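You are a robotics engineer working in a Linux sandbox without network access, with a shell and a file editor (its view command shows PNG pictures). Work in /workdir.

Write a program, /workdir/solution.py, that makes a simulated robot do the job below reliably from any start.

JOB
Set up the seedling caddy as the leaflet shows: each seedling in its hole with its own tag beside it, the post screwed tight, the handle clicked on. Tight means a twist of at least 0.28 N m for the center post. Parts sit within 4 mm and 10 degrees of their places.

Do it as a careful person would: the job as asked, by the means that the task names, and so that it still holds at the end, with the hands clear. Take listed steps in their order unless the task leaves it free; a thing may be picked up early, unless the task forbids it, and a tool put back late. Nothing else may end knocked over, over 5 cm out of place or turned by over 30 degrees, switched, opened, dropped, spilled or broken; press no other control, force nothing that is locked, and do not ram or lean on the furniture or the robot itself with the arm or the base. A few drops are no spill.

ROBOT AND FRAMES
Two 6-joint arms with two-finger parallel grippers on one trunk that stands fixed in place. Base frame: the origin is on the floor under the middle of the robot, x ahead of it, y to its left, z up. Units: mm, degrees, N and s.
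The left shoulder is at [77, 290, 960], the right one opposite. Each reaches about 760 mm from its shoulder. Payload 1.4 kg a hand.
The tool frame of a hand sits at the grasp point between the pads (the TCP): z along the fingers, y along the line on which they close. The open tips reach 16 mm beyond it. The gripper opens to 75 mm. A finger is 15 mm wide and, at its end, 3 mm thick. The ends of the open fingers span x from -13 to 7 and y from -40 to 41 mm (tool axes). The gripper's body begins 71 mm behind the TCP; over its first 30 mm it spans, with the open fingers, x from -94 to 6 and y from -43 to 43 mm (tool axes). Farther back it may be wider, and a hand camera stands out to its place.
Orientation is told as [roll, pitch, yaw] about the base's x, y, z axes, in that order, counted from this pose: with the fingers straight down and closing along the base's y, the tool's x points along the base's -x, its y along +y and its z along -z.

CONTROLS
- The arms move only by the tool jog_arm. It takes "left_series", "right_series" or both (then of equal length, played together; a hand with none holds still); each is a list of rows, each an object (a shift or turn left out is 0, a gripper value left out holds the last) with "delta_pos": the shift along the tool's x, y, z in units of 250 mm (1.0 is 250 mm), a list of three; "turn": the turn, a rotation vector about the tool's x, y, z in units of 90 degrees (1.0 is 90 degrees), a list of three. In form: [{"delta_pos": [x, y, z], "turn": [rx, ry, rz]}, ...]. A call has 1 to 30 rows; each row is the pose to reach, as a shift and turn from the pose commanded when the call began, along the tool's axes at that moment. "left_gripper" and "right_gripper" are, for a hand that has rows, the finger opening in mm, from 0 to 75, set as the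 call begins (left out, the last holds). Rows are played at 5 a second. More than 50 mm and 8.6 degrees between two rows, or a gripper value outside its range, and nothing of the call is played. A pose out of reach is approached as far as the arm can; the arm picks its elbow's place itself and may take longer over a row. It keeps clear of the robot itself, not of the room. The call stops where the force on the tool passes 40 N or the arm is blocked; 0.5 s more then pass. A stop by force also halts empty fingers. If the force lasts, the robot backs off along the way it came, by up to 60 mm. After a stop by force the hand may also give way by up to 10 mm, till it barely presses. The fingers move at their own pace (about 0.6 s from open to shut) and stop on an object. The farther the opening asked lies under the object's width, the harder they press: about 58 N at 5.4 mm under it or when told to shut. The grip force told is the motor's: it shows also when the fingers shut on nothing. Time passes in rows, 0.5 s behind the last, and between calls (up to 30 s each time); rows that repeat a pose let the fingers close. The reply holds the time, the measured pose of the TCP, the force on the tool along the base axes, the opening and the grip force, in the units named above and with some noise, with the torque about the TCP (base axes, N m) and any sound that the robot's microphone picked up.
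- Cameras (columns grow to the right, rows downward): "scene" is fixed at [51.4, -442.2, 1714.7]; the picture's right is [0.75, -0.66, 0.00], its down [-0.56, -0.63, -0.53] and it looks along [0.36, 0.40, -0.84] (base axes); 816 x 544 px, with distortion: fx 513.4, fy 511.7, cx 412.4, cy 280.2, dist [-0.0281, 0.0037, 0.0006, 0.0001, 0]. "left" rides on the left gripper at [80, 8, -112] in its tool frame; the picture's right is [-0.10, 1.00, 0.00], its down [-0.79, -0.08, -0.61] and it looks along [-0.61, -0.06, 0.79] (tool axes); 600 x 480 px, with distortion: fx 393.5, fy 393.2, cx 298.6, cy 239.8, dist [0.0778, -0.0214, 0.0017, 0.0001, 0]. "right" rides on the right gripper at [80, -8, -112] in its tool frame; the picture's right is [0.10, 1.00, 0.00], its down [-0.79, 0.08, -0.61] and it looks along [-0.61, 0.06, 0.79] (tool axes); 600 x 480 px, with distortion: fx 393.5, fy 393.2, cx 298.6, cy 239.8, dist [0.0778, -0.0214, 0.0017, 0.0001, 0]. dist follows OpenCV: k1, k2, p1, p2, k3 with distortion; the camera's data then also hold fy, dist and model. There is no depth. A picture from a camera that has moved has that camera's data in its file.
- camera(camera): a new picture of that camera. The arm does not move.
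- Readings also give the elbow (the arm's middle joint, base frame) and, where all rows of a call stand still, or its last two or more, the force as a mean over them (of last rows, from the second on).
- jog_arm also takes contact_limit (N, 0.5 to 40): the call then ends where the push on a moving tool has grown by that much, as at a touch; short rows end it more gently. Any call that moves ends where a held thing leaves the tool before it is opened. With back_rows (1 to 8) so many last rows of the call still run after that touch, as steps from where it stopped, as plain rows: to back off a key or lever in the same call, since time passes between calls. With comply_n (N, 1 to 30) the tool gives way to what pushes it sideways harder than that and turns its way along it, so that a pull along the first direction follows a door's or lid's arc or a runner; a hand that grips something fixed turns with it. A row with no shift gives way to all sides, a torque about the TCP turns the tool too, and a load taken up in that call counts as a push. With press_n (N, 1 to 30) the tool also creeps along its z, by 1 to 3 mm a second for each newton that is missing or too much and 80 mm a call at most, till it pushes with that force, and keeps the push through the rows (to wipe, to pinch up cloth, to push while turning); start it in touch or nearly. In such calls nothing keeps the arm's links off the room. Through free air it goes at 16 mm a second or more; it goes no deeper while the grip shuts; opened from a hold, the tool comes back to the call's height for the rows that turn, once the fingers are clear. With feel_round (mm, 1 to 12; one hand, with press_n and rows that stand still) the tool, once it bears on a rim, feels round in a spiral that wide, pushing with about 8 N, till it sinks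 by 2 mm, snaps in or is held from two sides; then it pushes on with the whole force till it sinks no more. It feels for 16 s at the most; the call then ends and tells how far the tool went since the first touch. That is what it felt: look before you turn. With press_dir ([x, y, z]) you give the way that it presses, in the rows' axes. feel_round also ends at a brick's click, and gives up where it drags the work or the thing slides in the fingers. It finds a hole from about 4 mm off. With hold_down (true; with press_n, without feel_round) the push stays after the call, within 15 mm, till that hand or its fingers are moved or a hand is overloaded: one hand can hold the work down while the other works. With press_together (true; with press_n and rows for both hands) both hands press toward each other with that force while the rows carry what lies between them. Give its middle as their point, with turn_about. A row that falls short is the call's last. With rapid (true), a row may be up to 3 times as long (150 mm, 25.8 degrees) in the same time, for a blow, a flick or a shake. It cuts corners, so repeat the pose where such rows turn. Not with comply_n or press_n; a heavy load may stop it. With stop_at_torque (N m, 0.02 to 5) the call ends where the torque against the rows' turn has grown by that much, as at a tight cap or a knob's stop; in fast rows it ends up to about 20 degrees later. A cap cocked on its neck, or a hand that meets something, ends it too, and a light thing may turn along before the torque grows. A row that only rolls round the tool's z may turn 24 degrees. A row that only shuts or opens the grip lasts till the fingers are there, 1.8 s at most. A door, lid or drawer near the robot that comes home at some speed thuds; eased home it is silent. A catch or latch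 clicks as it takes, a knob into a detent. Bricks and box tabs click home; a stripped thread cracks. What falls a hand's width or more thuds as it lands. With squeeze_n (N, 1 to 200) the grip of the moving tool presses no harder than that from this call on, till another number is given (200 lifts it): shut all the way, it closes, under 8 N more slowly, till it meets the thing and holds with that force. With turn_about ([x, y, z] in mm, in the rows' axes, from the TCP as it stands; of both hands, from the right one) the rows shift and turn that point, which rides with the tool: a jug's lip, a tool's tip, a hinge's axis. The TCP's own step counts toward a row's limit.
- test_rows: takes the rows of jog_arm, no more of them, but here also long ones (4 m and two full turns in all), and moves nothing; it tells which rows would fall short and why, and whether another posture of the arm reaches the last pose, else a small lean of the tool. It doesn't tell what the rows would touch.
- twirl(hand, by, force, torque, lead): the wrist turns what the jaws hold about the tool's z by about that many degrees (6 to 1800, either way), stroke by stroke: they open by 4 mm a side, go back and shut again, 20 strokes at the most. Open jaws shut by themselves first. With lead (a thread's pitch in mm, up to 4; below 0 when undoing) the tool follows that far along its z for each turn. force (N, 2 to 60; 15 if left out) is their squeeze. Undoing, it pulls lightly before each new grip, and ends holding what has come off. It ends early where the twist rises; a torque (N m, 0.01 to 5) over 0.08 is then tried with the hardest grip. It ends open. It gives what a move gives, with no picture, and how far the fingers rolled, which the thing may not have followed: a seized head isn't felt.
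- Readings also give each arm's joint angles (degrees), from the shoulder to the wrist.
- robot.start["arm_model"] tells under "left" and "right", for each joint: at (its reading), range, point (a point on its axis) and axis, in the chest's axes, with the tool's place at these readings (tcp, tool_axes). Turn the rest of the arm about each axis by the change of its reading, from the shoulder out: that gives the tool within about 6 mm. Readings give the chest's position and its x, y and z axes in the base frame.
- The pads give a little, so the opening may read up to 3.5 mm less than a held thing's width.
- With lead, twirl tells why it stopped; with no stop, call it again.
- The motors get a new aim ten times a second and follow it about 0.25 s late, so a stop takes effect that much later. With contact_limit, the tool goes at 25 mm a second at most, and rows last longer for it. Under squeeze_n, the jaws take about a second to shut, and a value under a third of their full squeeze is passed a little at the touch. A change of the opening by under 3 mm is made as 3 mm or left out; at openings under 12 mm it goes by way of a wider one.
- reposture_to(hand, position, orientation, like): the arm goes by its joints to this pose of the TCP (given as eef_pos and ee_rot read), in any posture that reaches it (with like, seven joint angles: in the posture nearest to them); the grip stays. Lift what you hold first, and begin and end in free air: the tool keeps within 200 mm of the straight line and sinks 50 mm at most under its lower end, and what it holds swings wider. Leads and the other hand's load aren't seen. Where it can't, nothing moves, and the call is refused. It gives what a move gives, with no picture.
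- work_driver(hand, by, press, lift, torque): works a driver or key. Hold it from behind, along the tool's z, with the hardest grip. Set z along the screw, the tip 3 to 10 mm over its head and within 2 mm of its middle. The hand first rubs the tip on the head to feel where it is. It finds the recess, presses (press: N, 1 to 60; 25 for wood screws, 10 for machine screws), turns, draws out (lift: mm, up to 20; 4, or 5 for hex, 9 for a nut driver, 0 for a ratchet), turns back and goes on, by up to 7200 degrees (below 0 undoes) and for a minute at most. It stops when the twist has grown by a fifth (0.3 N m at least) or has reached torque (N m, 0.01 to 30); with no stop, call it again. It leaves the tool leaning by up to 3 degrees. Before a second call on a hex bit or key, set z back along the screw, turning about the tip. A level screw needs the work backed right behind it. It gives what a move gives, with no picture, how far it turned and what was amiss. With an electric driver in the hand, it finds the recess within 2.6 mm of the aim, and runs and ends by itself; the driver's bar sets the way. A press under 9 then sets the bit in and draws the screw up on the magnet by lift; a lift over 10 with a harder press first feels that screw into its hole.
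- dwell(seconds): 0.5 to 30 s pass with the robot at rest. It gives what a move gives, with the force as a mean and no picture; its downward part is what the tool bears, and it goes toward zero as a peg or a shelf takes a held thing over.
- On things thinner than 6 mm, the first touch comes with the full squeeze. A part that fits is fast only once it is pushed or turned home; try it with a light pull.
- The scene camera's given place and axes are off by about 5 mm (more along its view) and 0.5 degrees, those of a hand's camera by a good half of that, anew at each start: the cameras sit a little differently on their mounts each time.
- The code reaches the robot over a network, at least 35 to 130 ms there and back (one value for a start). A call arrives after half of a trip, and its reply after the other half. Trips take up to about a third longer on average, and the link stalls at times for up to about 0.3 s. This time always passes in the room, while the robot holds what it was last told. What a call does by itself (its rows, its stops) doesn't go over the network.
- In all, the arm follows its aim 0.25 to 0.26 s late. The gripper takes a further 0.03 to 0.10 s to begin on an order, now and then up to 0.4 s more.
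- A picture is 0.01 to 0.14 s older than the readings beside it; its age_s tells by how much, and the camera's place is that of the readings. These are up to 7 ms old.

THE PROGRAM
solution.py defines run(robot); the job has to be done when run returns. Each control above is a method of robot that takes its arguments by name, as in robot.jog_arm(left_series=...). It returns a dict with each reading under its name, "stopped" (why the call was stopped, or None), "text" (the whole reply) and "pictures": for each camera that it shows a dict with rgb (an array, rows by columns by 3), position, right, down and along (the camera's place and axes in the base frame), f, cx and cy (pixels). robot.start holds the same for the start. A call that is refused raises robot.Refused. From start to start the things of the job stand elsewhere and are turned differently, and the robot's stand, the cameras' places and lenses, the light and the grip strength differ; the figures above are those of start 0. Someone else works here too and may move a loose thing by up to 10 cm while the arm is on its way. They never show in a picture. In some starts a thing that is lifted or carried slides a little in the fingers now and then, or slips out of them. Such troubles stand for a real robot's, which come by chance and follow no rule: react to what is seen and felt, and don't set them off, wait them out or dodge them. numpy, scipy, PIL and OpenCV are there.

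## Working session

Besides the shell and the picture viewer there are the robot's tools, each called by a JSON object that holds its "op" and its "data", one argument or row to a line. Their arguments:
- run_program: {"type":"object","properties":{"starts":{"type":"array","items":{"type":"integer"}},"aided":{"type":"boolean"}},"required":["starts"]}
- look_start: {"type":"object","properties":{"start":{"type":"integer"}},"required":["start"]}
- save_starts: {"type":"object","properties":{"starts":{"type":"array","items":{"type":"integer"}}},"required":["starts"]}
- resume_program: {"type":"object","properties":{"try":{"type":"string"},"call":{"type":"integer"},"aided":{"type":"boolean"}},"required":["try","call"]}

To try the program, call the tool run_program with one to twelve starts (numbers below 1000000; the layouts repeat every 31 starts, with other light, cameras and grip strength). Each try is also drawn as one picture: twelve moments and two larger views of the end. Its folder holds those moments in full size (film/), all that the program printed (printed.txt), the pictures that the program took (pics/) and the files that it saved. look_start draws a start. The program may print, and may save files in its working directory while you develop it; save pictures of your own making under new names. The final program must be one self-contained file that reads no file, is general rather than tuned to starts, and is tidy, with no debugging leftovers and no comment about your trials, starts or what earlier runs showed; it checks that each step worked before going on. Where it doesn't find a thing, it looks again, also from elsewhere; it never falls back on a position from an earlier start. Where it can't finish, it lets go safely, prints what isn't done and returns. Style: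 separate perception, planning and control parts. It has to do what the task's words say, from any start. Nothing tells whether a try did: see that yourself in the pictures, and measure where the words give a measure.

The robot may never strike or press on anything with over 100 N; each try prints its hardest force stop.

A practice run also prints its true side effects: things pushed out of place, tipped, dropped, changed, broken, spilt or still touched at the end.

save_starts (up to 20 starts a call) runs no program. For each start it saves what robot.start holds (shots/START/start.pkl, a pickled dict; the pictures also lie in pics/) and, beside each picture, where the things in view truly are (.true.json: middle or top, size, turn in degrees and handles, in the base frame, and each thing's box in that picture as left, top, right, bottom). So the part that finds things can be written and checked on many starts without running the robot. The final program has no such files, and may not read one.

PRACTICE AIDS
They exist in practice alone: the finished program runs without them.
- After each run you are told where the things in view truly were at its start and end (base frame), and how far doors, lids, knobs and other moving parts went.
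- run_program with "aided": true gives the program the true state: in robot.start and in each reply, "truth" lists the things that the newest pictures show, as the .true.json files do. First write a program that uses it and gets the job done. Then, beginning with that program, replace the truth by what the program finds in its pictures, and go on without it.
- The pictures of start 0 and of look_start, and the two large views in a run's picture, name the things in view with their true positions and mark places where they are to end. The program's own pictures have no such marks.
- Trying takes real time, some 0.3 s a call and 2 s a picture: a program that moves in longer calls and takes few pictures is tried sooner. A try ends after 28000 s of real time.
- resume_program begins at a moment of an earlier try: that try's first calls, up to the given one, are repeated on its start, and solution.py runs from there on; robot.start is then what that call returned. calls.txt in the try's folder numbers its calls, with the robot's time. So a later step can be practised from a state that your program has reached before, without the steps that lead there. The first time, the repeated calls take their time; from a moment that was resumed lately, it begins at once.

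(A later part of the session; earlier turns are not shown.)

```bash
cd /workdir/dev && cat src/50_planning*
```

```text
# ---------------------------------------------------------------------------------------------------
# Planning: where to look from, how to grasp, and which way to go
# ---------------------------------------------------------------------------------------------------

STANDOFF = 50.0
LIFT = 35.0
HOVER = 20.0
NEVER = np.inf


class Obstacles:
    """Placed solids, for clearance tests."""

    def __init__(self, placed):
        self.planes, bounds = [], []
        for solid, frame in placed:
            normals, corners = solid.planes[:, :3] @ frame[:3, :3].T, carry(frame, solid.corners)
            self.planes.append((normals.T, solid.planes[:, 3] - normals @ frame[:3, 3] + 3 * solid.soft))
            bounds.append((corners.min(0), corners.max(0)))
        self.low, self.high = np.moveaxis(np.array(bounds), 1, 0)

    def clearance(self, frames, skin, enough=15.0):
        """For each pose of a skin of points, its distance from the nearest solid, up to what is enough."""
        points = carry(frames.reshape(-1, 4, 4), skin)
        least = np.full(len(points), enough)
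        low, high = self.low - enough, self.high + enough
        near = np.all((points.min(1)[:, None] < high) & (points.max(1)[:, None] > low), -1)
        for index in np.flatnonzero(near.any(0)):
            chosen = np.flatnonzero(near[:, index])
            rows, columns = np.nonzero(np.all((points[chosen] > low[index]) & (points[chosen] < high[index]), -1))
            normals, offsets = self.planes[index]
            np.minimum.at(least, chosen[rows], (points[chosen[rows], columns] @ normals + offsets).max(1))
        return least.reshape(frames.shape[:-2])


def lines(frames, ways, distances):
    """Each pose shifted along its way by each of the distances."""
    return pose(np.asarray(ways)[..., None, :] * np.asarray(distances, float)[:, None]) @ frames[..., None, :, :]


def extremes(points):
    return points[ConvexHull(points).vertices]


def shortfall(values, least, ample):
    """A cost of 1 at the least value that will do, falling to 0 at an ample one."""
    return np.where(values < least, NEVER, (np.clip(ample - values, 0, None) / (ample - least)) ** 2)


def cheapest(bounds, extra_cost):
    """The index and cost of the best choice, where extra costs are slow to get and never negative."""
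    best = (None, NEVER)
    for index in np.argsort(bounds):
        if bounds[index] >= best[1]:
            break
        best = min(best, (index, bounds[index] + extra_cost(index)), key=lambda pair: pair[1])
    return best


def subdivided(side, corners, shift, angle):
    """Joint angles along straight lines through the corners, in steps of the tool no longer than given."""
    steps = [corners[:1]]
    for start, end in zip(corners, corners[1:]):
        tools = tool_at(side, np.linspace(start, end, 13))
        changes = change_between(tools[:-1], tools[1:])
        count = int(np.ceil(12 * max(length(changes[:, :3]).max() / shift, length(changes[:, 3:]).max() / angle)))
        steps.append(np.linspace(start, end, count + 1)[1:])
    return np.vstack(steps)


def next_aim(aim, misses, leeway):
    """Shifts the aim toward where a hole most likely lies, after pecks that missed it at these offsets."""
    spots = np.column_stack(grid(np.linspace(-4, 4, 33), np.linspace(-4, 4, 33), [0])) * leeway
    chances = (1 + (length(spots) / (2 * leeway)) ** 2) ** -2
    for miss in misses:
        chances *= 1 - 0.9 * np.exp(-(length((spots - miss)[:, :2]) / leeway) ** 2)
    step = np.clip(0.7 * (spots[chances.argmax()] - misses[-1]) * (1, 1, 0), -2 * leeway, 2 * leeway)
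    return np.clip(aim + step, -7 * leeway, 7 * leeway)


def off_centre(side, tools, point):
    """How far a point lies toward the border of the picture, which is at 1."""
    seen = carry(inverse(tools @ camera_mount(side)), point)
    across, down = (np.degrees(np.arctan2(seen[..., axis], seen[..., 2])) for axis in (0, 1))
    return np.maximum(np.abs(across) / 35, np.abs(down + 6) / 24)


@dataclass(eq=False)
class Berth:
    """A place for a thing: its equally good poses in the caddy's frame, and the lift at which it comes free there."""
    shape: Shape
    poses: np.ndarray
    depth: float = 0.0
    kind: str = None

    @classmethod
    def upright(cls, shape, place, depth, kind=None):
        return cls(shape, pose(place, rot(Z, np.arange(0, 360, shape.period or 15.0))), depth, kind)

    @property
    def name(self):
        return f"{self.kind} {self.shape.name}" if self.kind else self.shape.name

    def miss(self, caddy, frame):
        """How far a pose is from the berth: its middle across and above it (mm), and in angle."""
        changes = change_between(self.poses @ pose(self.shape.centre), inverse(caddy) @ frame @ pose(self.shape.centre))
        angle = length(changes[:, 3:]).min() if self.shape.period else angle_between(caddy[:3, 2], frame[:3, 2])
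        return length(changes[0, :2]), changes[0, 2], angle

    def holds(self, caddy, thing):
        across, above, angle = self.miss(caddy, thing.frame)
        return not thing.held and thing.kind == self.kind and across < 5 and -6 < above < 3 and angle < self.shape.lean


POST_SEAT, THREAD, SNAP = PLATE_SEAT + HUB_TOP, 5.5, 1.5
PLATE_BERTH = Berth.upright(PLATE, PLATE_SEAT * Z, STUD_TIP - PLATE_SEAT + 4)
CUP_BERTHS = [Berth.upright(CUP, (*at, TRAY_FLOOR), PLATE_SEAT - TRAY_FLOOR, kind) for at, kind in LEAFLET.items()]
TAG_BERTHS = [Berth.upright(TAG, (*at, PLATE_SEAT), SOCKET_TOP, kind) for at, kind in SOCKETS.items()]
POST_BERTH = Berth.upright(POST, POST_SEAT * Z, STUD_TIP - POST_SEAT)
POST_LOOSE = Berth.upright(POST, (POST_SEAT + THREAD) * Z, POST_BERTH.depth - THREAD)
HANDLE_BERTH = Berth.upright(HANDLE, (POST_SEAT + POST_SHOULDER) * Z, POST_TOP - POST_SHOULDER)
HANDLE_LOOSE = Berth.upright(HANDLE, (POST_SEAT + POST_SHOULDER + SNAP) * Z, HANDLE_BERTH.depth - SNAP)
HANDLE_ANY_WAY = replace(HANDLE_LOOSE, poses=HANDLE_LOOSE.poses[0] @ pose(axes=rot(Z, np.arange(0, 360, 10.0))))


@dataclass
class Transfer:
    """One carry: the arm, the tool in the thing's frame, where it ends, and the open hand's way at each end."""
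    side: int
    grasp: np.ndarray
    berth: Berth
    goal: np.ndarray
    way_in: np.ndarray
    way_out: np.ndarray
    opening: float
    cost: float


class Station:
    """Rates the tool poses at which one arm takes a thing up or sets it down."""
    WAYS = np.array([0.0, 0.5, 1.0])
    GRAZE = 9.0

    def __init__(self, planner, side, thing, opening, rise=LIFT):
        self.planner, self.side, self.shape, self.rise = planner, side, thing.shape, rise
        self.obstacles = Obstacles([(solid, shifted(frame, -self.GRAZE * Z) if solid in BENCH.solids[:2] else frame)
                                    for solid, frame in planner.world.solids(without=[thing])])
        self.open_hand = hand_skin(side, opening)
        self.extremes = extremes(self.open_hand)
        self.least_gap = -5 if thing.held else 1
        self.known = {}

    def bound(self, frames, grasps):
        """For each pose of the thing and each grasp, the cost that follows from the floor and the arm's posture."""
        tools = frames[..., None, :, :] @ grasps
        floors = carry(frames, self.shape.corners)[..., 2].min(-1, keepdims=True)
        costs = (angle_between(tools[..., :3, 2], -Z) / 50) ** 2
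        heights = tools[..., 2, :3] @ self.extremes.T + tools[..., 2, 3:] - np.minimum(floors, BOARD_TOP)[..., None]
        costs += 2 * shortfall((heights + 9 * (self.extremes[:, 2] > 0)).min(-1), 6, 12)
        usable = costs < NEVER
        room = self.planner.room(self.side, lines(tools[usable], Z, (0, self.rise))).min(-1)
        costs[usable] += 3 * shortfall(room, 3, 20)
        return costs + self.planner.distaste(self.side, tools)

    def rate(self, frame, grasp):
        """The cost of how tight it is there, and the best way for the open hand to come or go."""
        tool = frame @ grasp
        key = np.round(tool[:3] * (30, 30, 30, 1)).astype(int).tobytes()
            self.known[key] = self.examine(frame, tool)

    def examine(self, frame, tool):
        if self.obstacles.clearance(tool, self.open_hand, 2.0) < 1.5:
            return NEVER, Z
        ways = unit(np.outer(self.WAYS, Z) - np.outer(1 - self.WAYS, tool[:3, 2]))
        stops = lines(tool, ways, (0, 8, 18, 32, STANDOFF))
        gaps = self.obstacles.clearance(stops, self.open_hand, 12.0)
        own = Obstacles([(solid, frame) for solid in self.shape.solids]).clearance(stops, self.open_hand, 4.0)
        costs = 4 * shortfall(gaps.min(1), 1.5, 9) + shortfall(gaps[:, -1], 4, 12)
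        costs += shortfall(own.min(1), self.least_gap, 4) + shortfall(self.planner.room(self.side, stops).min(1), 2, 8)
        costs += 2 * np.clip(off_centre(self.side, stops[:, -1], carry(frame, self.shape.centre)) - 0.5, 0, 1) ** 2
        rise = self.obstacles.clearance(lines(tool, Z, (15, LIFT)), hand_skin(self.side, self.shape.width), 8.0)
        return costs.min() + 2 * shortfall(rise.min(), 1.5, 8), ways[costs.argmin()]


class Errand:
    """Plans how one thing gets to a berth: in one carry, or with stopovers at which it is grasped anew.

    A makeshift errand also considers the spare grasps, and opens the fingers less.
    """
    REGRASP, MOST_CARRIES = 3.0, 3

    def __init__(self, planner, thing, berth, holder, makeshift=False):
        shape = thing.shape
        self.world, self.thing, self.berth = planner.world, thing, berth
        self.opening = shape.width + 9 if makeshift else shape.opening
        rise = max(LIFT, berth.depth + HOVER)
        self.stations = [Station(planner, side, thing, self.opening, rise) for side in SIDES.values()]
        present = [inverse(thing.in_tool)[None]] if thing.held else []
        self.grasps = np.vstack([*present, shape.grasps, *(shape.spare_grasps if makeshift else ())])
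        self.holds = list(itertools.product(self.stations, self.grasps))
        self.holder = holder

    def plan(self):
        """The first carry, with the cost of the whole errand; None if there is no way."""
        direct = self.search([], NEVER)
        if self.thing.settled or direct and direct.cost < self.REGRASP + 2:
            return direct
        return self.search(self.stopovers(), direct.cost if direct else NEVER) or direct

    def search(self, stopovers, limit):
        """Takes the cheapest chain by the bounds and looks at it closely, till one bears the close look."""
        ends = [(None, None)] + [(berth, goal) for berth in (self.berth, *stopovers) for goal in berth.poses]
        frames = np.array([self.thing.frame] + [self.world.caddy @ goal for _, goal in ends[1:]])
        costs = np.hstack([station.bound(frames, self.grasps) for station in self.stations])
        ways = {}
        if self.thing.held:
            present = 0 if self.holder == self.stations[0].side else len(self.grasps)
            costs[0] = np.where(np.arange(len(self.holds)) == present, 0, NEVER)
            ways[0, present] = Z
        while True:
            cost, chain = self.cheapest_chain(costs)
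            if cost >= limit:
                return None
            if all(link in ways for link in chain):
                (station, grasp), end = self.holds[chain[0][1]], ends[chain[1][0]]
                return Transfer(station.side, grasp, *end, ways[chain[0]], ways[chain[1]], self.opening, cost)
            for place, hold in set(chain) - set(ways):
                station, grasp = self.holds[hold]
                extra, ways[place, hold] = station.rate(frames[place], grasp)
                costs[place, hold] += extra

    def cheapest_chain(self, costs):
        """The cost and the pairs of place and hold, from row 0 of the table to one of the berth's rows."""
        first_stop = 1 + len(self.berth.poses)
        waiting = np.where(np.arange(len(costs)) < first_stop, 0.0, NEVER)
        waiting[0], stages = NEVER, []
        for _ in range(self.MOST_CARRIES if first_stop < len(costs) else 1):
            open_rows = np.flatnonzero(waiting < NEVER)
            totals = costs[open_rows] + waiting[open_rows, None]
            onward = costs + totals.min(0)
            stages.append((onward.argmin(1), open_rows[totals.argmin(0)]))
            waiting[first_stop:] = onward[first_stop:].min(1) + self.REGRASP
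        place, chain = 0, []
        for holds, places in reversed(stages):
            if not 0 < place < first_stop:
                chain += [(place, holds[place]), (places[holds[place]], holds[place])]
                place = chain[-1][0]
        return onward[0].min(), chain

    def stopovers(self):
        """Free holes and sockets, and free places on the board."""
        shape, bench, caddy = self.thing.shape, self.world.bench, self.world.caddy
        obstacles = self.stations[0].obstacles
        free = [Berth(shape, other.poses[::1 if shape.period else 6], other.depth) for other in CUP_BERTHS + TAG_BERTHS
                if other.shape is shape and other is not self.berth
                and all(other.miss(caddy, thing.frame)[0] > 30 or thing.held for thing in self.world.all(shape))]
        free += [HANDLE_ANY_WAY] * (shape is HANDLE)
        x, y = grid(np.arange(-150, 91, 60), np.arange(-360, 361, 60))
        places = np.column_stack([x, y, 0 * x])
        spots, standing = carry(bench, places)[:, None, :2], obstacles.high[:, 2] > BOARD_TOP + 2
        gaps = length(spots - np.clip(spots, obstacles.low[standing, :2], obstacles.high[standing, :2])).min(1)
        places = places[(gaps > shape.radius + 15) & (x > shape.radius - 195)]
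        rests = [shape.resting(rest.tilt, np.arange(0, 360, 30.0)) for rest in shape.rests if rest.steady]
        return free + [Berth(shape, inverse(caddy) @ bench @ shifted(poses, place))
                       for place in places[::1 + len(places) // 14] for poses in rests]


class Planner:
    MARGIN, SAFE_MARGIN = 22.0, 75.0
    RAISING = np.array([0, -1, 0, 1, 0, 0])
    SIGHT = rot(Y, -24) @ Z
    SWEEP_STEP, SWEEP_STEPS = 6.0, 27

    def __init__(self, world):
        self.world, self.calibration = world, world.calibration
        self.shunned = {1: [], -1: []}

    def distaste(self, side, tools):
        """A cost for tool poses near those at which the arm has failed."""
        costs = np.zeros(tools.shape[:-2])
        for failed in self.shunned[side]:
            turned = 3 - np.sum(tools[..., :3, :3] * failed[:3, :3], (-1, -2))
            costs += 4 * np.exp(-turned / np.radians(25) ** 2 - (length((tools - failed)[..., :3, 3]) / 30) ** 2)
        return costs

    def room(self, side, tools):
        return room_left(self.calibration.readings_for(side, tools))

    def tools(self, side, joints):
        return self.calibration.tool(Stance(side, joints, joints, 0))

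    def park(self, side):
        return joints_for(side, pose((258, 473 * side, 1000), hand_axes(40 * side, 10)))

    def route(self, side, start, end, skin, without=()):
        """Corners of a clear way between two sets of joint readings, raised no more than needed; or None."""
        obstacles = Obstacles(self.world.solids(without))
        at_ends = obstacles.clearance(self.tools(side, np.array([start, end])), skin, self.MARGIN)
        best = (-NEVER, None)
        for rises in sorted(itertools.product((0, 4, 9, 15, 23, 33), repeat=2), key=sum):
            raised = np.array([start, end]) + np.outer(rises, self.RAISING)
            corners = np.array([start, *np.minimum(raised, np.maximum([start, end], HIGHEST - 3)), end])
            tools = self.tools(side, subdivided(side, corners, 14, 4))
            run = np.concatenate([[0], np.cumsum(length(np.diff(tools[:, :3, 3], axis=0)))])
            needed = np.minimum(self.MARGIN, np.minimum(at_ends[0] + run / 4, at_ends[1] + (run[-1] - run) / 4) - 2)
            gaps = obstacles.clearance(tools, skin, self.MARGIN)
            if np.all(gaps >= needed):
                return corners
            best = max(best, ((gaps - np.minimum(needed, 8)).min(), corners), key=lambda pair: pair[0])
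        return best[1] if best[0] >= 0 else None

    def lookout(self, side, target, distance, earlier, floor, without, toward):
        """A tool pose from which the camera sees a point, unlike the earlier camera places; None if there is none."""
        def dislike(sights, _):
            repeats = sum(shortfall(angle_between(sights, eye - target), -1, 35) for eye in earlier)
            return 2 * repeats + (angle_between(sights, toward) / 35) ** 2

        return self.best_view(side, target + 12 * np.array([X, -X, Y, -Y, Z]), [distance], floor, without, dislike)

    def side_view(self, side, thing, mouth):
        """A tool pose from which the free arm sees a held thing's foot, across the line of sight of the holding arm."""
        own_sight = unit(self.calibration.camera(self.world.bystander)[:3, 3] - mouth)
        wrist = carry(self.calibration.tool(self.world.bystander), WRIST_TO_TOOL)

        def dislike(sights, tools):
            costs = 4 * (unit(sights) @ own_sight) ** 2 + ((length(sights) - 200) / 130) ** 2
            costs += ((angle_between(sights, Z) - 55) / 15) ** 2
            if thing.shape.thin:
                face_on = np.abs(unit(sights) @ thing.frame[:3, 0])
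                return costs + shortfall(face_on, EDGE_ON + 0.05, 0.4) + 6 * face_on ** 2
            return costs + 6 * shortfall(length(carry(tools, extremes(hand_skin(side, 75))) - wrist).min(-1), 100, 165)

        foot = mouth + np.vstack([np.outer(np.arange(2, 40, 6), Z), 5 * X + 2 * Z, -5 * X + 2 * Z])
        return self.best_view(side, foot, np.arange(230, 441, 30), BOARD_TOP, [thing], dislike)

    def best_view(self, side, points, distances, floor, without, dislike):
        """The tool pose with a free view of the points whose line from them to the camera is least disliked."""
        azimuths, tilts, distances = grid(np.arange(-180, 180, 15), np.arange(-30, 61, 7.5), distances)
        axes = hand_axes(azimuths, tilts)
        sights = -distances[:, None] * (axes @ self.SIGHT)
        eyes = points.mean(0) + sights
        tools = pose(eyes - axes @ camera_mount(side)[:3, 3], axes)
        costs = 2 * shortfall(self.room(side, tools), 4, 25) + dislike(sights, tools) + self.distaste(side, tools)
        costs[tools[:, 2, 3] < floor] = NEVER
        placed, obstacles, skin = self.world.solids(without), Obstacles(self.world.solids()), hand_skin(side, 75)

        def hindrance(index):
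            hidden = blocked(eyes[index], points, placed).mean()
            return 3 * hidden + shortfall(obstacles.clearance(tools[index], skin, 35.0), 20, 35)

        index, cost = cheapest(costs, hindrance)
        return tools[index] if cost < NEVER else None

    def lift(self, side, tool, skin, thing):
        """The tool poses by which a thing is lifted: straight up, or inward from the table's edge if there is room."""
        inward = TABLE_EDGE + self.SAFE_MARGIN - carry(inverse(self.world.bench), thing.middle)[0]
        for rise in (15, 25, LIFT) if inward > 20 else ():
            stops = lines(shifted(tool, rise * Z), (LIFT - rise) * Z + inward * X, np.linspace(0, 1, 6))
            gaps = Obstacles(self.world.solids([thing])).clearance(stops[1:], skin, 8.0)
            if gaps.min() > 5 and self.room(side, stops).min() > 3:
                return stops[0], stops[-1]
        return (shifted(tool, LIFT * Z),)

    def escape(self, side, tool, skin, without):
        """The tool pose to which a hand gets away most freely."""
        homeward = unit((shoulder(side) - tool[:3, 3]) * (1, 1, 0))
        ways = unit(np.array([Z, Z - tool[:3, 2], -tool[:3, 2], Z + homeward / 2]))
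        stops = lines(tool, ways, (10, 25, STANDOFF))
        merits = Obstacles(self.world.solids(without)).clearance(stops, skin, 8.0).sum(1) - np.arange(4) / 2
        return stops[np.argmax(merits + 5 * np.minimum(self.room(side, stops).min(1) - 2, 0)), -1]

    def free_shift(self, shift):
        """As much of a shift of the caddy as the things round it allow."""
        base, shares = self.world.base, np.linspace(0, 1, 11)
        outline = crease(rounded(98, 122, 12, 3 - PLATE_SEAT), 8)[:, :3]
        skin = np.vstack([outline + rise * Z for rise in (0, 13, 26)])
        gaps = Obstacles(self.world.solids(self.world.riders())).clearance(lines(base.frame, shift, shares), skin, 2.5)
        return shift * shares[np.cumprod(gaps >= min(gaps[0], 2.0)).sum() - 1]

    def sweep(self, post):
        """The arm and the longest clockwise run of tool poses round an upright post's origin."""
        choices = []
        for side, tilt in itertools.product(SIDES.values(), range(0, 51, 10)):
            station = Station(self, side, post, POST.opening)
            grasps = grips(hand_axes(np.arange(720, 0, -self.SWEEP_STEP), tilt), POST_GRIP * Z, 6)
            tools = shifted(grasps, post.frame[:3, 3])
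            free = self.room(side, tools) > 8
            free[free] = station.obstacles.clearance(tools[free], station.open_hand, 8.0) > 5 if free.any() else False
            run = max(np.split(grasps, np.flatnonzero(~free)), key=len)[1:]
            spare = max(0, len(run) - self.SWEEP_STEPS)
            choices.append((len(run) - spare - tilt / 8, side, run[spare // 2:][:self.SWEEP_STEPS]))
        _, side, run = max(choices, key=lambda choice: choice[0])
        if len(run) < 6:
            raise Trouble("no hand can turn the post")
        return side, run

    def push(self, point, without):
        """The arm and the tool pose with which the shut fingers best push down on a point."""
        azimuths, tilts = grid(np.arange(0, 360, 10), np.arange(0, 61, 5))
        axes = hand_axes(azimuths, tilts)
        tools = grips(axes, point - np.minimum(tilts / 5, 6)[:, None] * axes[:, :, 0], 0)
        obstacles, choices = Obstacles(self.world.solids(without)), []
        for side in SIDES.values():
            costs = (tilts / 40) ** 2
            costs += 2 * shortfall(self.room(side, lines(tools, Z, (0, LIFT))).min(1), 3, 20)
            skin = hand_skin(side, 0)
            index, cost = cheapest(costs, lambda index: shortfall(obstacles.clearance(tools[index], skin, 20.0), 8, 20))
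            choices.append((cost, side, index))
        cost, side, index = min(choices, key=lambda choice: choice[0])
        if cost == NEVER:
            raise Trouble("no hand can push there")
        return side, tools[index]
```

```bash
cd /workdir/dev && sed -n 1,300p src/60_control*
```

```text
# ---------------------------------------------------------------------------------------------------
# Control: the joints are springs with friction, so commands lead the wanted readings and shake them loose
# ---------------------------------------------------------------------------------------------------

class Arm:
    FRICTION = np.array([0.25, 1.0, 0.6, 0.8, 0.45, 0.45])
    STIFFNESS = np.radians([80, 75, 80, 14, 13, 13])
    DITHER = np.array([0.3, 1.3, -0.9, 1.1, 0.6, 0.7])
    ROWS = 30

    def __init__(self, robot, hand, calibration):
        self.robot, self.hand, self.side, self.calibration = robot, hand, SIDES[hand], calibration
        self.reply, self.partner = robot.start, None
        self.command, self.command_known = self.read, False
        self.droop = np.array([0, -0.2, -0.25, 0, 0, 0])
        self.sounds = ""

    def reading(self, name):
        return self.reply[f"{self.hand}_{name}"]

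    @property
    def read(self):
        axes = Rotation.from_euler("xyz", self.reading("ee_rot"), degrees=True).as_matrix() @ FINGERS_DOWN
        return joints_for(self.side, pose(self.reading("eef_pos"), axes))

    @property
    def opening(self):
        return self.reading("grip_width")

    @property
    def stance(self):
        return Stance(self.side, self.read, self.command, self.opening)

    @property
    def tool(self):
        return self.calibration.tool(self.stance)

    def readings_for(self, tools):
        return np.clip(self.calibration.readings_for(self.side, tools), LOWEST - 3, HIGHEST)

    def take_picture(self):
        picture = self.robot.camera(camera=self.hand)["pictures"][self.hand]
        axes = Rotation.from_matrix(np.column_stack([picture[name] for name in ("right", "down", "along")])).as_matrix()
        read = joints_for(self.side, pose(picture["position"], axes) @ inverse(camera_mount(self.side)))
        command = np.clip(self.command, read - 2 * self.FRICTION, read + 2 * self.FRICTION)
        return View(picture), Stance(self.side, read, command, self.opening)

    def reset_command(self):
        """Commands the present pose outright. Rows count from the command, which is unknown after a stop."""
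        self.command = self.read
        with contextlib.suppress(self.robot.Refused):
            self.reply = self.robot.reposture_to(hand=self.hand, position=self.reading("eef_pos"),
                                                 orientation=self.reading("ee_rot"), like=self.reading("joint angles"))
            self.command_known = True

    def play(self, commands, opening=None, **options):
        """Plays joint commands as rows."""
        commands = self.playable(np.clip(commands, LOWEST - 6, HIGHEST + 1))
        if opening is not None:
            options[f"{self.hand}_gripper"] = float(np.clip(opening, 0, 75))
        for first in range(0, len(commands), self.ROWS):
            chunk = commands[first:first + self.ROWS]
            steps = inverse(tool_at(self.side, self.command)) @ tool_at(self.side, chunk)
            options[f"{self.hand}_series"] = [
                {"delta_pos": (step[:3, 3] / 250).tolist(), "turn": (turn_of(step) / 90).tolist()} for step in steps]
            self.reply, self.command = self.robot.jog_arm(**options), chunk[-1]
            self.sounds += self.reply.get("heard") or ""
            stop = self.reply["stopped"] or "it cannot get there" * ("out of reach" in self.reply["text"])
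            if stop:
                # A stop changes the commands of both arms.
                self.command, self.command_known = self.read, "now the measured one" in stop
                self.partner.command, self.partner.command_known = self.partner.read, False
                raise Trouble(f"the {self.hand} arm stopped: {stop}")

    def follow(self, legs, extra=0.0):
        """Passes through runs of joint readings, leading each joint by its friction and pausing between the runs."""
        commands = [self.command[None]]
        for leg in legs:
            if len(leg) > 1:
                lead = self.FRICTION * np.tanh(np.gradient(leg, axis=0) * (len(leg) - 1) / 0.5)
                commands += [leg + self.droop + extra + 0.9 * lead]
        commands += [commands[-1][-1:]]
        self.play(np.vstack(commands[1:]))

    def playable(self, commands):
        """The commands, with more of them where a row would be too long."""
        pairs = np.stack([np.vstack([self.command, commands[:-1]]), commands], 1)
        return np.vstack([np.vstack([subdivided(self.side, pair, 45, 7.5)[1:-1], pair[1]]) for pair in pairs])

    def travel(self, corners):
        if not self.command_known:
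            self.reset_command()
        self.follow([subdivided(self.side, pair, 32, 6) for pair in np.stack([corners[:-1], corners[1:]], 1)])

    def slide(self, *tools, step=7.0):
        """Moves the tool along straight lines."""
        legs = []
        for start, end in zip((self.tool, *tools), tools):
            change = change_between(start, end)
            count = int(np.ceil(max(length(change[:3]) / step, length(change[3:]) / 4)))
            legs.append(self.readings_for(nudged(start, np.linspace(0, 1, count + 1)[:, None] * change)))
        self.follow(legs)

    def shake(self, commands, strengths):
        """Plays each command with a swing of the dither, to and fro by turns."""
        swings = np.outer(strengths * (-1) ** np.arange(len(strengths)), self.DITHER)
        self.play(np.repeat(commands + swings, 2, 0))

    def settle(self, tool, tolerance=1.0, point=np.zeros(3), tries=3):
        """Brings a point that rides with the tool to its place, within the tolerance if it can."""
        wanted = self.readings_for(tool)
        for _ in range(tries):
            if length((carry(self.tool, point) - carry(tool, point)) * (1, 1, 0.5)) < tolerance:
                break
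            self.shake(wanted + self.droop, np.linspace(1, 0.5, 6))
            self.droop = np.clip(self.droop + 0.3 * (wanted - self.read), -self.FRICTION / 2, self.FRICTION / 2)

    def effort(self, joints, point, push):
        """How far the joints must be commanded beyond their readings to push down on a point."""
        true = joints + self.calibration.joint_errors(self.side, joints)
        return joint_torques(self.side, true, point, -push * Z) / self.STIFFNESS

    def lean(self, command):
        """Eases the command over to another while the hand is held in place by what it touches."""
        steps = subdivided(self.side, np.array([self.command, command]), 12, 3)
        self.play(np.vstack([steps[1:], command]))

    def wiggle(self, tool, point):
        """Shakes the hand toward a pose, with a light push down on a point that rides with it."""
        joints = self.readings_for(tool)
        self.shake(joints + self.effort(joints, carry(tool, point), 1.5), np.linspace(1, 0.5, 4))

    def step_back(self):
        """Draws the hand back from what it looks at, as far as that goes."""
        with contextlib.suppress(Trouble):
            self.play([joints_for(self.side, tool_at(self.side, self.command) @ pose(-30 * Planner.SIGHT))])

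    def relax(self):
        self.lean(self.read)

    def pause(self, seconds):
        self.reply = self.robot.dwell(seconds=seconds)

    def set_fingers(self, opening, squeeze=200.0):
        """Opens or shuts the fingers, and waits till they rest."""
        self.play(np.tile(self.command, (5, 1)), opening, squeeze_n=squeeze)
        for _ in range(6):
            before = self.opening
            if abs(before - opening) < 3:
                break
            self.play(np.tile(self.command, (3, 1)))
            if abs(self.opening - before) < 0.4:
                break


class Worker:
    """Looks, fetches and sets down, with one arm at a time."""

    def __init__(self, robot):
        self.world = World()
        self.planner = Planner(self.world)
        self.arms = {side: Arm(robot, hand, self.world.calibration) for hand, side in SIDES.items()}
        self.arm = self.arms[1]
        self.arm.partner, self.arms[-1].partner = self.arms[-1], self.arm
        self.held = self.plan = self.source = self.taken_by = None
        self.spotter_out, self.refusals, self.slides = False, 0, 0

    @property
    def skin(self):
        hand = hand_skin(self.arm.side, self.arm.opening)
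        return np.vstack([hand, carry(self.held.in_tool, self.held.shape.skin)]) if self.held else hand

    def look(self):
        """Takes a picture into the world. One that surprises is taken again, since the arm may still have swayed."""
        for again in (True, False):
            observer = Observer(self.world, *self.arm.take_picture())
            observer.observe()
            if not (again and observer.surprised):
                return observer.view.eye
            self.arm.pause(2)

    def failure(self, tool, message):
        """A trouble after which plans keep away from a tool pose."""
        self.planner.shunned[self.arm.side].append(tool)
        return Trouble(message)

    def use(self, side):
        if side != self.arm.side:
            self.park()
            self.arm = self.arms[side]

    def park(self):
        self.travel(self.planner.park(self.arm.side))

    def travel(self, joints):
        for _ in range(3):
            corners = self.planner.route(self.arm.side, self.arm.read, joints, self.skin, [self.held])
            if corners is not None:
                return self.arm.travel(corners)
            self.withdraw([self.held])
        raise Trouble("the hand has no clear way")

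    def go(self, tool, opening=None):
        """Travels to a tool pose. The fingers narrow before the way, or widen after it."""
        if opening is not None and opening < self.arm.opening - 3:
            self.arm.set_fingers(opening)
        self.travel(self.arm.readings_for(tool))
        if opening is not None and opening > self.arm.opening + 3:
            self.arm.set_fingers(opening)

    def view(self, target, distance, earlier, without=(), toward=Z):
        """Looks at a point from somewhere new, with the arm in use if that can."""
        floor = BOARD_TOP + 140 * any(map(self.world.lacks, STOCK))
        for side in (self.arm.side,) if self.held else (self.arm.side, -self.arm.side):
            tool = self.planner.lookout(side, target, distance, earlier, floor, [*without, self.held], toward)
            if tool is not None:
                self.use(side)
                self.go(tool, None if self.held else 75)
                earlier.append(self.look())
                return

    @contextlib.contextmanager
    def other_arm(self):
        """Changes to the free arm for a while. The arm in use stands still with what it holds."""
        arm, held = self.arm, self.held
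        if held:
            held.frame = arm.tool @ held.in_tool
        self.world.stand_by(arm.stance)
        self.arm, self.held = arm.partner, None
        try:
            yield
        finally:
            self.arm, self.held = arm, held
            self.world.stand_by(None)

    def call_spotter(self):
        """Sends the free arm to where it sees the held thing and the mouth of its berth from the side, if it can."""
        thing, mouth = self.held, carry(self.world.caddy @ self.plan.goal, self.plan.berth.depth * Z)
        with self.other_arm():
            tool = self.planner.side_view(self.arm.side, thing, mouth)
            if tool is not None:
                self.spotter_out = True
                self.go(tool)

    def dismiss_spotter(self):
        if self.spotter_out:
            with self.other_arm():
                self.park()
            self.spotter_out = False

    def check(self):
        """Looks at the caddy, with the spotter if there is one."""
        with self.other_arm() if self.spotter_out else contextlib.nullcontext():
            self.look()

    def transfer(self, thing, berth):
        for makeshift in (False, True):
            plan = Errand(self.planner, thing, berth, self.arm.side, makeshift).plan()
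            if plan:
                return plan
        thing.snags, thing.doubted = thing.snags + 1, thing.doubted or not thing.held
        raise Trouble(f"there is no way to bring the {thing.name} to its place")

    def preview(self, thing, berth):
        """Looks at a berth from where the hand will be, for a thing that will hide it."""
        plan = self.transfer(thing, berth)
        self.use(plan.side)
        self.go(shifted(self.world.caddy @ plan.goal @ plan.grasp, (berth.depth + 25) * Z), 75)
        self.look()

    def approach(self, thing, berth):
        """Brings the open hand before a thing and looks at it there, till the plan suits what is seen."""
        for _ in range(4):
            plan, planned = self.transfer(thing, berth), inverse(self.world.bench) @ thing.frame
            tool = thing.frame @ plan.grasp
            self.use(plan.side)
            self.go(shifted(tool, STANDOFF * plan.way_in), plan.opening)
            self.look()
            if not self.world.just_saw(thing) or thing.kind != berth.kind:
                thing.doubted = True
                raise self.failure(tool, f"the {berth.name} is not where it was")
            change = change_between(self.world.bench @ planned, thing.frame)
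            if length(change[:3]) < 6 and length(change[3:]) < 6:
                return plan
        raise self.failure(tool, f"the {thing.name} is not seen in one place")

    def grips(self, shape):
        return 0.75 * shape.width < self.arm.opening < shape.width + 3

    def grip(self, thing, berth):
        """Shuts the fingers on a thing in a way that suits its berth. Returns the plan."""
        plan = self.approach(thing, berth)
        arm, tool = self.arm, thing.frame @ plan.grasp
        arm.slide(tool)
        arm.settle(tool, 1.8)
        arm.set_fingers(0, thing.shape.squeeze)
        if not self.grips(thing.shape):
            thing.doubted = True
```

```bash
cd /workdir/dev && sed -n 300,600p src/60_control*; cat src/70_job*
```

```text
            thing.doubted = True
            raise self.failure(tool, f"the fingers missed the {thing.name}")
        return plan

    def let_go(self, plan):
        self.arm.relax()
        self.arm.set_fingers(plan.opening)
        self.held = None
        self.world.touch_caddy(0.6)
        self.arm.slide(shifted(self.arm.tool, STANDOFF * plan.way_out))
        self.look()

    def take(self, thing, berth):
        self.plan = self.grip(thing, berth)
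        depth = HOLDER_TOP if thing.shape is TAG else 0.0
        self.source = Berth(thing.shape, (inverse(self.world.caddy) @ thing.frame)[None], depth)
        tool = thing.frame @ self.plan.grasp
        off_aim = carry(inverse(self.arm.tool), tool[:3, 3]) * (1, 0, 1)
        thing.in_tool = thing.taken = thing.gripped = thing.sighted = shifted(inverse(self.plan.grasp), off_aim)
        self.held, self.taken_by, self.refusals, self.slides = thing, self.plan, 0, 0
        for arm in self.arms.values():
            arm.sounds = ""
        self.arm.slide(*self.planner.lift(self.arm.side, tool, self.skin, thing))
        self.look()

    def drag(self, thing, shift, rise):
        """Slides the caddy by one of its parts. Pulling up by some rise keeps it from tipping."""
        goal = inverse(self.world.caddy) @ shifted(thing.frame, shift)
        plan = self.grip(thing, Berth(thing.shape, goal[None]))
        arm, start = self.arm, self.arm.tool
        shift = (self.world.caddy @ goal - thing.frame)[:3, 3]
        arm.slide(shifted(start, rise * Z), shifted(start, shift + rise * Z), step=5)
        arm.settle(shifted(start, shift + rise * Z), 1.5)
        arm.slide(shifted(start, shift))
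        self.world.move_caddy(pose((arm.tool - start)[:3, 3] * (1, 1, 0)))
        self.let_go(plan)

    def hover(self, height):
        """The tool pose that holds the thing so high over its goal."""
        return shifted(self.world.caddy @ self.plan.goal, height * Z) @ inverse(self.held.in_tool)

    def offset(self):
        """Where the held thing is, counted from its goal."""
        return (self.arm.tool @ self.held.in_tool - self.world.caddy @ self.plan.goal)[:3, 3]

    def has_slid(self):
        """Whether the held thing has left the planned grasp. One that keeps seeming to is given more leeway."""
        change = change_between(self.plan.grasp, inverse(self.held.in_tool))
        return max(length(change[:3]), length(change[3:])) > max(6, 3 * self.slides)

    def replan(self, berth):
        """Plans anew for the held thing. No plan is left if there is no way."""
        self.plan, self.slides = None, self.slides + 1
        self.plan = self.transfer(self.held, berth)

    def carry_over(self, berth):
        """Brings the held thing over its goal, and plans anew if it has slid in the fingers."""
        for _ in range(6):
            if not self.grips(self.held.shape):
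                raise Trouble(f"the {self.held.name} has slipped out")
            if self.has_slid():
                self.replan(berth)
            self.go(self.hover(self.plan.berth.depth + HOVER))
            self.look()
            if self.world.base.doubted:
                raise Trouble("the caddy is not where it was")
            if not self.has_slid() and length(self.offset()[:2]) < 25:
                return
        raise Trouble(f"the {self.held.name} keeps sliding")

    def sunk(self):
        """How far the held thing is below the mouth of its berth."""
        return self.plan.berth.depth - self.offset()[2]

    def peck(self, aim):
        """Lowers the held thing onto the mouth of its berth. A snug one that begins to sink is wiggled in."""
        arm = self.arm
        arm.slide(shifted(self.hover(self.plan.berth.depth - 9), aim), step=4.5)
        if self.held.shape.snug and 1.2 < self.sunk() < 5:
            arm.wiggle(shifted(arm.tool, -6 * Z), self.held.in_tool[:3, 3])
        if self.spotter_out:
            self.check()

    def enter(self):
        """Pecks round the mouth of a berth till the held thing goes in."""
        arm, shape, depth = self.arm, self.held.shape, self.plan.berth.depth
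        arm.slide(self.hover(depth + 6))
        if shape.needs_spotter:
            self.call_spotter()
        if self.spotter_out:
            self.check()
        misses, aim = [], np.zeros(3)
        for count in range(1, 25):
            if self.has_slid():
                raise Trouble(f"the {self.held.name} has slid in the fingers")
            if not misses:
                arm.settle(self.hover(depth + 6), 0.7 * shape.leeway, self.held.in_tool[:3, 3])
            self.peck(aim)
            beside = np.any(np.abs(self.offset()[:2]) > shape.astray)
            if self.sunk() > min(4.5, 0.55 * depth) and not beside:
                return
            misses.append(self.offset())
            up = shifted(arm.tool, (11 + self.sunk()) * Z) if beside else shifted(self.hover(depth + 11), aim)
            aim = next_aim(aim, misses, shape.leeway)
            arm.slide(up, shifted(self.hover(depth + 11), aim))
            if count % shape.pecks_per_look == 0:
                self.world.touch_caddy(0.5)
                self.check()
        raise self.failure(self.hover(0), f"the {self.held.name} does not go in")

    def is_down(self):
        """Whether the held thing is at its goal. One that seems to be below it is not where it is taken to be."""
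        deepest = -6.5 if self.held.shape.yields else -4.5
        return length(self.offset()) < 6.5 and self.offset()[2] > deepest and not self.held.doubted

    def lower(self):
        """Lowers the held thing till it bears. If it is not in its place it is kept, unless that goes on happening."""
        self.arm.slide(self.hover(-3))
        self.arm.wiggle(self.hover(-3), self.held.in_tool[:3, 3])
        if not self.is_down():
            self.check()
        if not self.is_down() and self.refusals < 2:
            self.refusals += 1
            raise self.failure(self.hover(0), f"the {self.held.name} does not go down into its place")

    def set_down(self, berth):
        self.carry_over(berth)
        thing, plan = self.held, self.plan
        if plan.berth.depth:
            self.enter()
        self.lower()
        self.world.put(thing, self.world.caddy @ plan.goal, spread_of((2, 2, 1.5), (2, 2, 3)))
        self.let_go(plan)
        if self.spotter_out:
            self.check()
        self.dismiss_spotter()

    def lay_aside(self):
        """Sets the held thing down wherever that is easiest."""
        thing, side = self.held, self.arm.side
        berths = [self.source, *Errand(self.planner, thing, self.source, side).stopovers()]
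        plans = [Errand(self.planner, thing, berth, side).search([], NEVER) for berth in berths]
        self.plan = min(filter(None, plans), key=lambda plan: plan.cost, default=None)
        if self.plan:
            self.set_down(self.plan.berth)
        else:
            self.hand_back()

    def hand_back(self):
        """Lets the held thing go where it was taken, with the hand as it was then."""
        frame = self.world.caddy @ self.source.poses[0]
        tool, corners = frame @ self.taken_by.grasp, self.held.shape.corners
        slid_down = carry(frame, corners)[:, 2].min() - carry(tool @ self.held.in_tool, corners)[:, 2].min()
        tool = shifted(tool, slid_down * Z)
        self.go(shifted(tool, LIFT * Z))
        self.arm.slide(tool)
        self.world.put(self.held, frame, ASKEW)
        self.let_go(replace(self.taken_by, way_out=self.taken_by.way_in))

    def recover(self):
        """After a trouble: notes a lost thing, and gets the hand clear."""
        arm, other, thing = self.arm, self.arm.partner, self.held
        if self.spotter_out:
            self.planner.shunned[other.side].append(other.tool)
            other.step_back()
        if not arm.command_known:
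            arm.reset_command()
        arm.relax()
        if thing and thing.held and not self.grips(thing.shape):
            below = (*carry(arm.tool @ thing.in_tool, thing.shape.centre)[:2], BOARD_TOP)
            self.world.put(thing, shifted(thing.shape.resting(thing.shape.rests[0].tilt, 0.0), below), ASKEW)
        if not (thing and thing.held):
            self.held = None
            arm.set_fingers(max(arm.opening + 12, 30))
        if self.world.base:
            self.world.touch_caddy(2)
        self.dismiss_spotter()
        self.withdraw([self.held])

    def withdraw(self, without):
        self.arm.slide(self.planner.escape(self.arm.side, self.arm.tool, self.skin, without))


class Fitter(Worker):
    """Also screws the post and presses the handle on."""
    TWIST, TWIST_SQUEEZE, HOLD_DOWN, MOST_TURNS = 0.55, 42.0, 9.0, 8
    PUSHES = (12, 18, 24, 29, 34)

    def screw(self, post):
        """Turns the post stroke by stroke till it is tight."""
        side, grasps = self.planner.sweep(post)
        span = self.planner.SWEEP_STEP * (len(grasps) - 1)
        self.use(side)
        middle = shifted(grasps[len(grasps) // 2], post.frame[:3, 3])
        self.go(self.planner.escape(side, middle, hand_skin(side, POST.opening), [post]), POST.opening)
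        self.look()
        self.arm.slide(self.post_axis(post) @ grasps[len(grasps) // 2])
        for _ in range(int(self.MOST_TURNS * 360 / span)):
            self.arm.follow([self.arc(self.post_axis(post), grasps[0], 0, 7)])
            self.look()
            tight = self.stroke(self.post_axis(post), grasps[0], span)
            self.world.touch_caddy(1.5)
            if tight:
                self.withdraw([post])
                self.look()
                return
        raise Trouble("the post does not get tight")

    def post_axis(self, post):
        if not self.world.just_saw(post):
            raise Trouble("the post is not seen on the stud")
        height = np.clip(carry(inverse(self.world.caddy), post.frame[:3, 3])[2], POST_SEAT, POST_SEAT + THREAD)
        return pose(carry(self.world.caddy, height * Z))

    def swing(self, grasp):
        """How far the hand has come round, clockwise from a grasp."""
        return wrapped(heading(grasp[:3, 1]) - heading(self.arm.tool[:3, 1]) - 90) + 90

    def arc(self, axis, grasp, end, step):
        angles = np.linspace(self.swing(grasp), end, int(abs(end - self.swing(grasp)) / step) + 2)
        return self.arm.readings_for(axis @ pose(axes=rot(Z, -angles)) @ grasp)

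    def stroke(self, axis, grasp, span):
        """Grips, turns and lets go. Returns whether the post is tight."""
        arm, twist = self.arm, self.TWIST
        if length((arm.tool - axis @ grasp)[:3, 3]) > 6:
            arm.slide(axis @ grasp)
        arm.settle(axis @ grasp, 2.0)
        arm.set_fingers(0, self.TWIST_SQUEEZE)
        if not self.grips(POST):
            raise Trouble("the fingers missed the post")
        for _ in range(30):
            if twist > self.TWIST or self.swing(grasp) > span - 8:
                break
            # Short turns, with a push down, keep the caddy from turning along once the post is tight.
            by, step = (5, 2.5) if twist > self.TWIST / 2 else (18, 5)
            joints = self.arc(axis, grasp, min(self.swing(grasp) + by, span), step)
            arm.follow([joints], arm.effort(joints, carry(axis, POST_GRIP * Z), self.HOLD_DOWN))
            twist = arm.reading("torque")[2]
        arm.relax()
        arm.set_fingers(POST.opening)
        return twist > self.TWIST

    def press(self, handle):
        """Pushes on the handle with the shut fingertips, harder and harder till it clicks."""
        side, tool = self.planner.push(carry(handle.frame, HANDLE_TOP * Z), [handle])
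        on_handle = inverse(pose(carry(handle.frame, HANDLE_TOP * Z))) @ tool
        self.use(side)
        arm = self.arm
        self.go(shifted(tool, LIFT * Z), 40)
        self.look()
        if not self.world.just_saw(handle):
            raise Trouble("the handle is not seen on the post")
        top = carry(self.world.caddy @ HANDLE_LOOSE.poses[0], HANDLE_TOP * Z)
        tool = shifted(on_handle, top)
        arm.set_fingers(0, 20)
        arm.slide(shifted(tool, 4 * Z))
        arm.settle(shifted(tool, 4 * Z), 1.5, FINGERTIP * Z)
        joints = arm.readings_for(shifted(tool, -2 * Z))
        for push in self.PUSHES:
            arm.lean(joints + arm.effort(joints, top, push))
            if self.clicked:
                break
        arm.relax()
        self.world.touch_caddy(1.5)
        arm.slide(shifted(tool, LIFT * Z))
        arm.set_fingers(40)
        self.look()

    @property
    def clicked(self):
        return any(sound in arm.sounds for arm in self.arms.values() for sound in ("snap", "click"))


# ---------------------------------------------------------------------------------------------------
# The job
# ---------------------------------------------------------------------------------------------------

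class Job(Fitter):
    TRIES = 8
    FAR, NEAR = 522.0, 512.0
    SPOTS = {1: ((30, 320), (-140, 270)), -1: ((50, -260), (70, -420), (-130, -230), (-130, -320))}
    HAUNTS = {TAG: ((-130, -230), (-130, -320)), CUP: ((50, -260), (70, -420), (60, -540), (-50, -330)),
              PLATE: ((30, 320),), POST: ((-140, 270), (-60, 400)), HANDLE: ((-140, 270), (-200, 370), (-60, 450))}
    SLANTS = (Z - 0.7 * X, Z - 0.4 * X + 0.5 * Y, Z - 0.4 * X - 0.5 * Y, Z)

    def __init__(self, robot):
        super().__init__(robot)
        self.mishaps = (Trouble, robot.Refused, np.linalg.LinAlgError)
        self.troubled, self.tours_in_vain = False, 0

    def survey(self):
        """Finds the tray, calibrates each arm on it, and looks over each arm's side of the bench."""
        for side in (1, -1):
            self.arm = self.arms[side]
            self.park()
        for x, y in ((480, 80), (480, -80), (480, 240), (400, 80), (600, 80)):
            if not self.world.base:
                self.view(np.array([x, y, BOARD_TOP]), 430, [])
        if not self.world.base:
            raise Trouble("the tray is not in sight")
        for side in (-1, 1):
            self.use(side)
            earlier = []
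            for distance in (380, 300, 340, 290):
                self.view(carry(self.world.caddy, 30 * Z), distance, earlier, [self.world.base])
            self.world.calibration.copy_landmark(TRAY, BENCH)
            for spot in self.SPOTS[side]:
                self.view(carry(self.world.bench, (*spot, 20)), 320, [], self.world.things, self.SLANTS[0])

    def unclear(self):
        return [thing for thing in self.world.things
                if not thing.held and (thing.doubted or thing.shape.kind_colours and not thing.kind)]

    def tour(self):
        """Spots and slants for a search: first where the missing things are mostly kept, then all over the bench."""
        if self.tours_in_vain >= 2:
            return
        for slant in self.SLANTS[1:]:
            for shape, spots in self.HAUNTS.items():
                yield from ((spot, slant) for spot in spots if self.world.lacks(shape))
        for slant in self.SLANTS[::3]:
            for y in range(-540, 460, 165):
                yield from (((x, y), slant) for x in ((-160, 0, 130) if y % 2 else (130, 0, -160)))
        self.tours_in_vain += 1

    def take_stock(self):
        """Looks again till each thing is known: first where an unclear one was, then elsewhere."""
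        world, eyes, tour = self.world, {}, self.tour()
        slants = collections.defaultdict(lambda: list(self.SLANTS))
        while self.unclear() or any(map(world.lacks, STOCK)):
            thing = next((thing for thing in self.unclear() if slants[thing]), None)
            if thing:
                distance = 230 if thing not in eyes and not thing.is_landmark else 330
                self.view(thing.middle, distance, eyes.setdefault(thing, []), [thing], slants[thing].pop(0))
                continue
            spot, slant = next(tour, (None, None))
            if spot is None:
                missing = [shape.name for shape in STOCK if world.lacks(shape)] or ["kind of a seedling or tag"]
                raise Trouble(f"the {missing[0]} is not to be seen")
            self.view(carry(world.bench, (*spot, 20)), 340, [], world.things, slant)

    def choose(self, berth):
        """The thing for a berth. Of twins: the one that is there, the freer one, the left one for the left berth."""
        world = self.world
        twins = [other for other in CUP_BERTHS + TAG_BERTHS if other.name == berth.name and other is not berth]
        things = [thing for thing in world.all(berth.shape) if thing.kind == berth.kind]
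        for twin in twins:
            gaps = [twin.miss(world.caddy, thing.frame)[0] for thing in things]
            if min(gaps, default=NEVER) < 20:
                things.pop(np.argmin(gaps))
        if not things:
            for thing in world.all(berth.shape):
                thing.votes *= thing.settled
            raise Trouble(f"no {berth.name} is left")
        leftward = np.sign(sum(berth.poses[0, 1, 3] - twin.poses[0, 1, 3] for twin in twins))
        return max(things, key=lambda thing: (berth.miss(world.caddy, thing.frame)[0] < 20, -thing.snags,
                                              world.over_caddy(thing.middle), leftward * thing.middle[1]))

    def sits(self, thing, berth):
        """Whether a thing is in its berth. One that seems to be just out of it is first looked at more closely."""
        earlier = []
        for slant in self.SLANTS[:2]:
            if berth.holds(self.world.caddy, thing) or berth.miss(self.world.caddy, thing.frame)[0] > 10:
                break
            self.view(thing.middle, max(200, 2 * thing.shape.radius), earlier, [thing], slant)
        return berth.holds(self.world.caddy, thing)

    def fill(self, berth):
        """Carries the right thing, by stopovers if need be, till it is seen in the berth."""
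        if self.held and (self.plan is None or berth is PLATE_BERTH or self.held.name != berth.name):
            self.lay_aside()
        elif self.held:
            self.replan(berth)
        for _ in range(6):
            self.take_stock()
            if not self.held:
                thing = self.choose(berth)
                thing.settled = self.sits(thing, berth)
                if thing.settled:
                    return thing
                if berth is PLATE_BERTH and not self.world.over_caddy(thing.middle):
                    self.preview(thing, berth)
                self.take(thing, berth)
            self.set_down(berth)
        raise Trouble(f"the {berth.name} does not sit in its place")

    def lay_plate(self):
        self.fill(PLATE_BERTH)
        self.world.cover()

    def draw_near(self):
        """Slides a far caddy nearer, so that the hand gets to the far sockets without touching the plants."""
        for _ in range(2):
            self.take_stock()
            place = self.world.caddy[:3, 3]
            shift = self.planner.free_shift(np.array([self.NEAR - place[0], self.world.bench[1, 3] - place[1], 0]))
            if place[0] > self.FAR and length(shift) > 5:
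                self.drag(self.world.base, shift, 0)

    def fit_post(self):
        self.take_stock()
        if not self.world.one(POST).settled:
            self.fill(POST_LOOSE)
        post = self.world.one(POST)
        self.screw(post)
        if not POST_BERTH.holds(self.world.caddy, post):
            raise Trouble("the post is not down on the plate")

    def put_back(self):
        """Slides the caddy back toward where it stood."""
        for _ in range(2):
            self.take_stock()
            shift = self.planner.free_shift((self.world.bench - self.world.caddy)[:3, 3] * (1, 1, 0))
            if length(shift) > 25:
                self.drag(self.world.one(POST), shift, 8)

    def fit_handle(self):
        self.press(self.fill(HANDLE_LOOSE))
        if not self.clicked:
            raise Trouble("the handle has not clicked")

    def look_over(self):
        """Looks at the seedlings and tags afresh. A jolt can make a tag lean, which only its clear outline shows."""
        world, earlier, before = self.world, [], self.world.pictures
        for thing in world.all(CUP) + world.all(TAG):
            thing.doubted, thing.settled = True, False
        for slant in self.SLANTS[:3]:
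            self.view(carry(world.caddy, 60 * Z), 300, earlier, world.things, slant)
        self.take_stock()
        for tag, slant in itertools.product(world.all(TAG), self.SLANTS[:3]):
            if tag.last_clear <= before:
                self.view(tag.middle, 280, [], [tag], slant)

    def review(self):
        """Mends what is out of place, till a look over the caddy finds nothing to mend."""
        if self.held:
            self.lay_aside()
        for _ in range(3):
            self.look_over()
            last_taken = self.taken_by
            things = {berth: self.fill(berth) for berth in CUP_BERTHS + TAG_BERTHS}
            if self.taken_by is last_taken and all(berth.holds(self.world.caddy, things[berth]) for berth in things):
                return
        raise Trouble("the seedlings and tags do not stay in their places")

    def inspect(self):
        self.review()
        for berth in (POST_BERTH, HANDLE_BERTH):
            if not self.sits(self.world.one(berth.shape), berth):
                raise Trouble(f"the {berth.name} does not sit in its place")

    def clear_hands(self, put_down):
        if self.held:
            put_down()
        self.park()

    def persist(self, step):
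        """Tries a step again after each trouble. Returns whether it got done."""
        for _ in range(self.TRIES):
            try:
                if self.troubled:
                    self.recover()
                self.troubled = False
                step()
                return True
            except self.mishaps as trouble:
                self.troubled = True
                print(f"Trouble: {trouble}")
        return False

    def stages(self):
        """The stages in the leaflet's order. Each is a list of named steps, whose order is free."""
        seedlings, tags = ([(f"set a {berth.name}", functools.partial(self.fill, berth)) for berth in berths]
                           for berths in (CUP_BERTHS, TAG_BERTHS))
        return [[("find the parts", self.survey)], [("lay the plate on the tray", self.lay_plate)],
                [("bring the caddy within reach", self.draw_near)], seedlings, tags,
                [("check the seedlings and tags", self.review)], [("screw the post tight", self.fit_post)],
                [("put the caddy where it stood", self.put_back)], [("click the handle on", self.fit_handle)],
                [("check the caddy", self.inspect)]]

    def work(self):
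        """Works till a stage fails. A step gets a second turn, since a later one may take away what is in its way."""
        left = []
        for steps in self.stages():
            for _ in range(0 if left else 2):
                steps = [(name, step) for name, step in steps if not self.persist(step)]
            left += [name for name, _ in steps]
        if not any(self.persist(functools.partial(self.clear_hands, way)) for way in (self.lay_aside, self.hand_back)):
            left.append("take the hand away")
        print("Not done: " + "; ".join(left) if left else "The caddy is set up.")


def run(robot):
    Job(robot).work()
```

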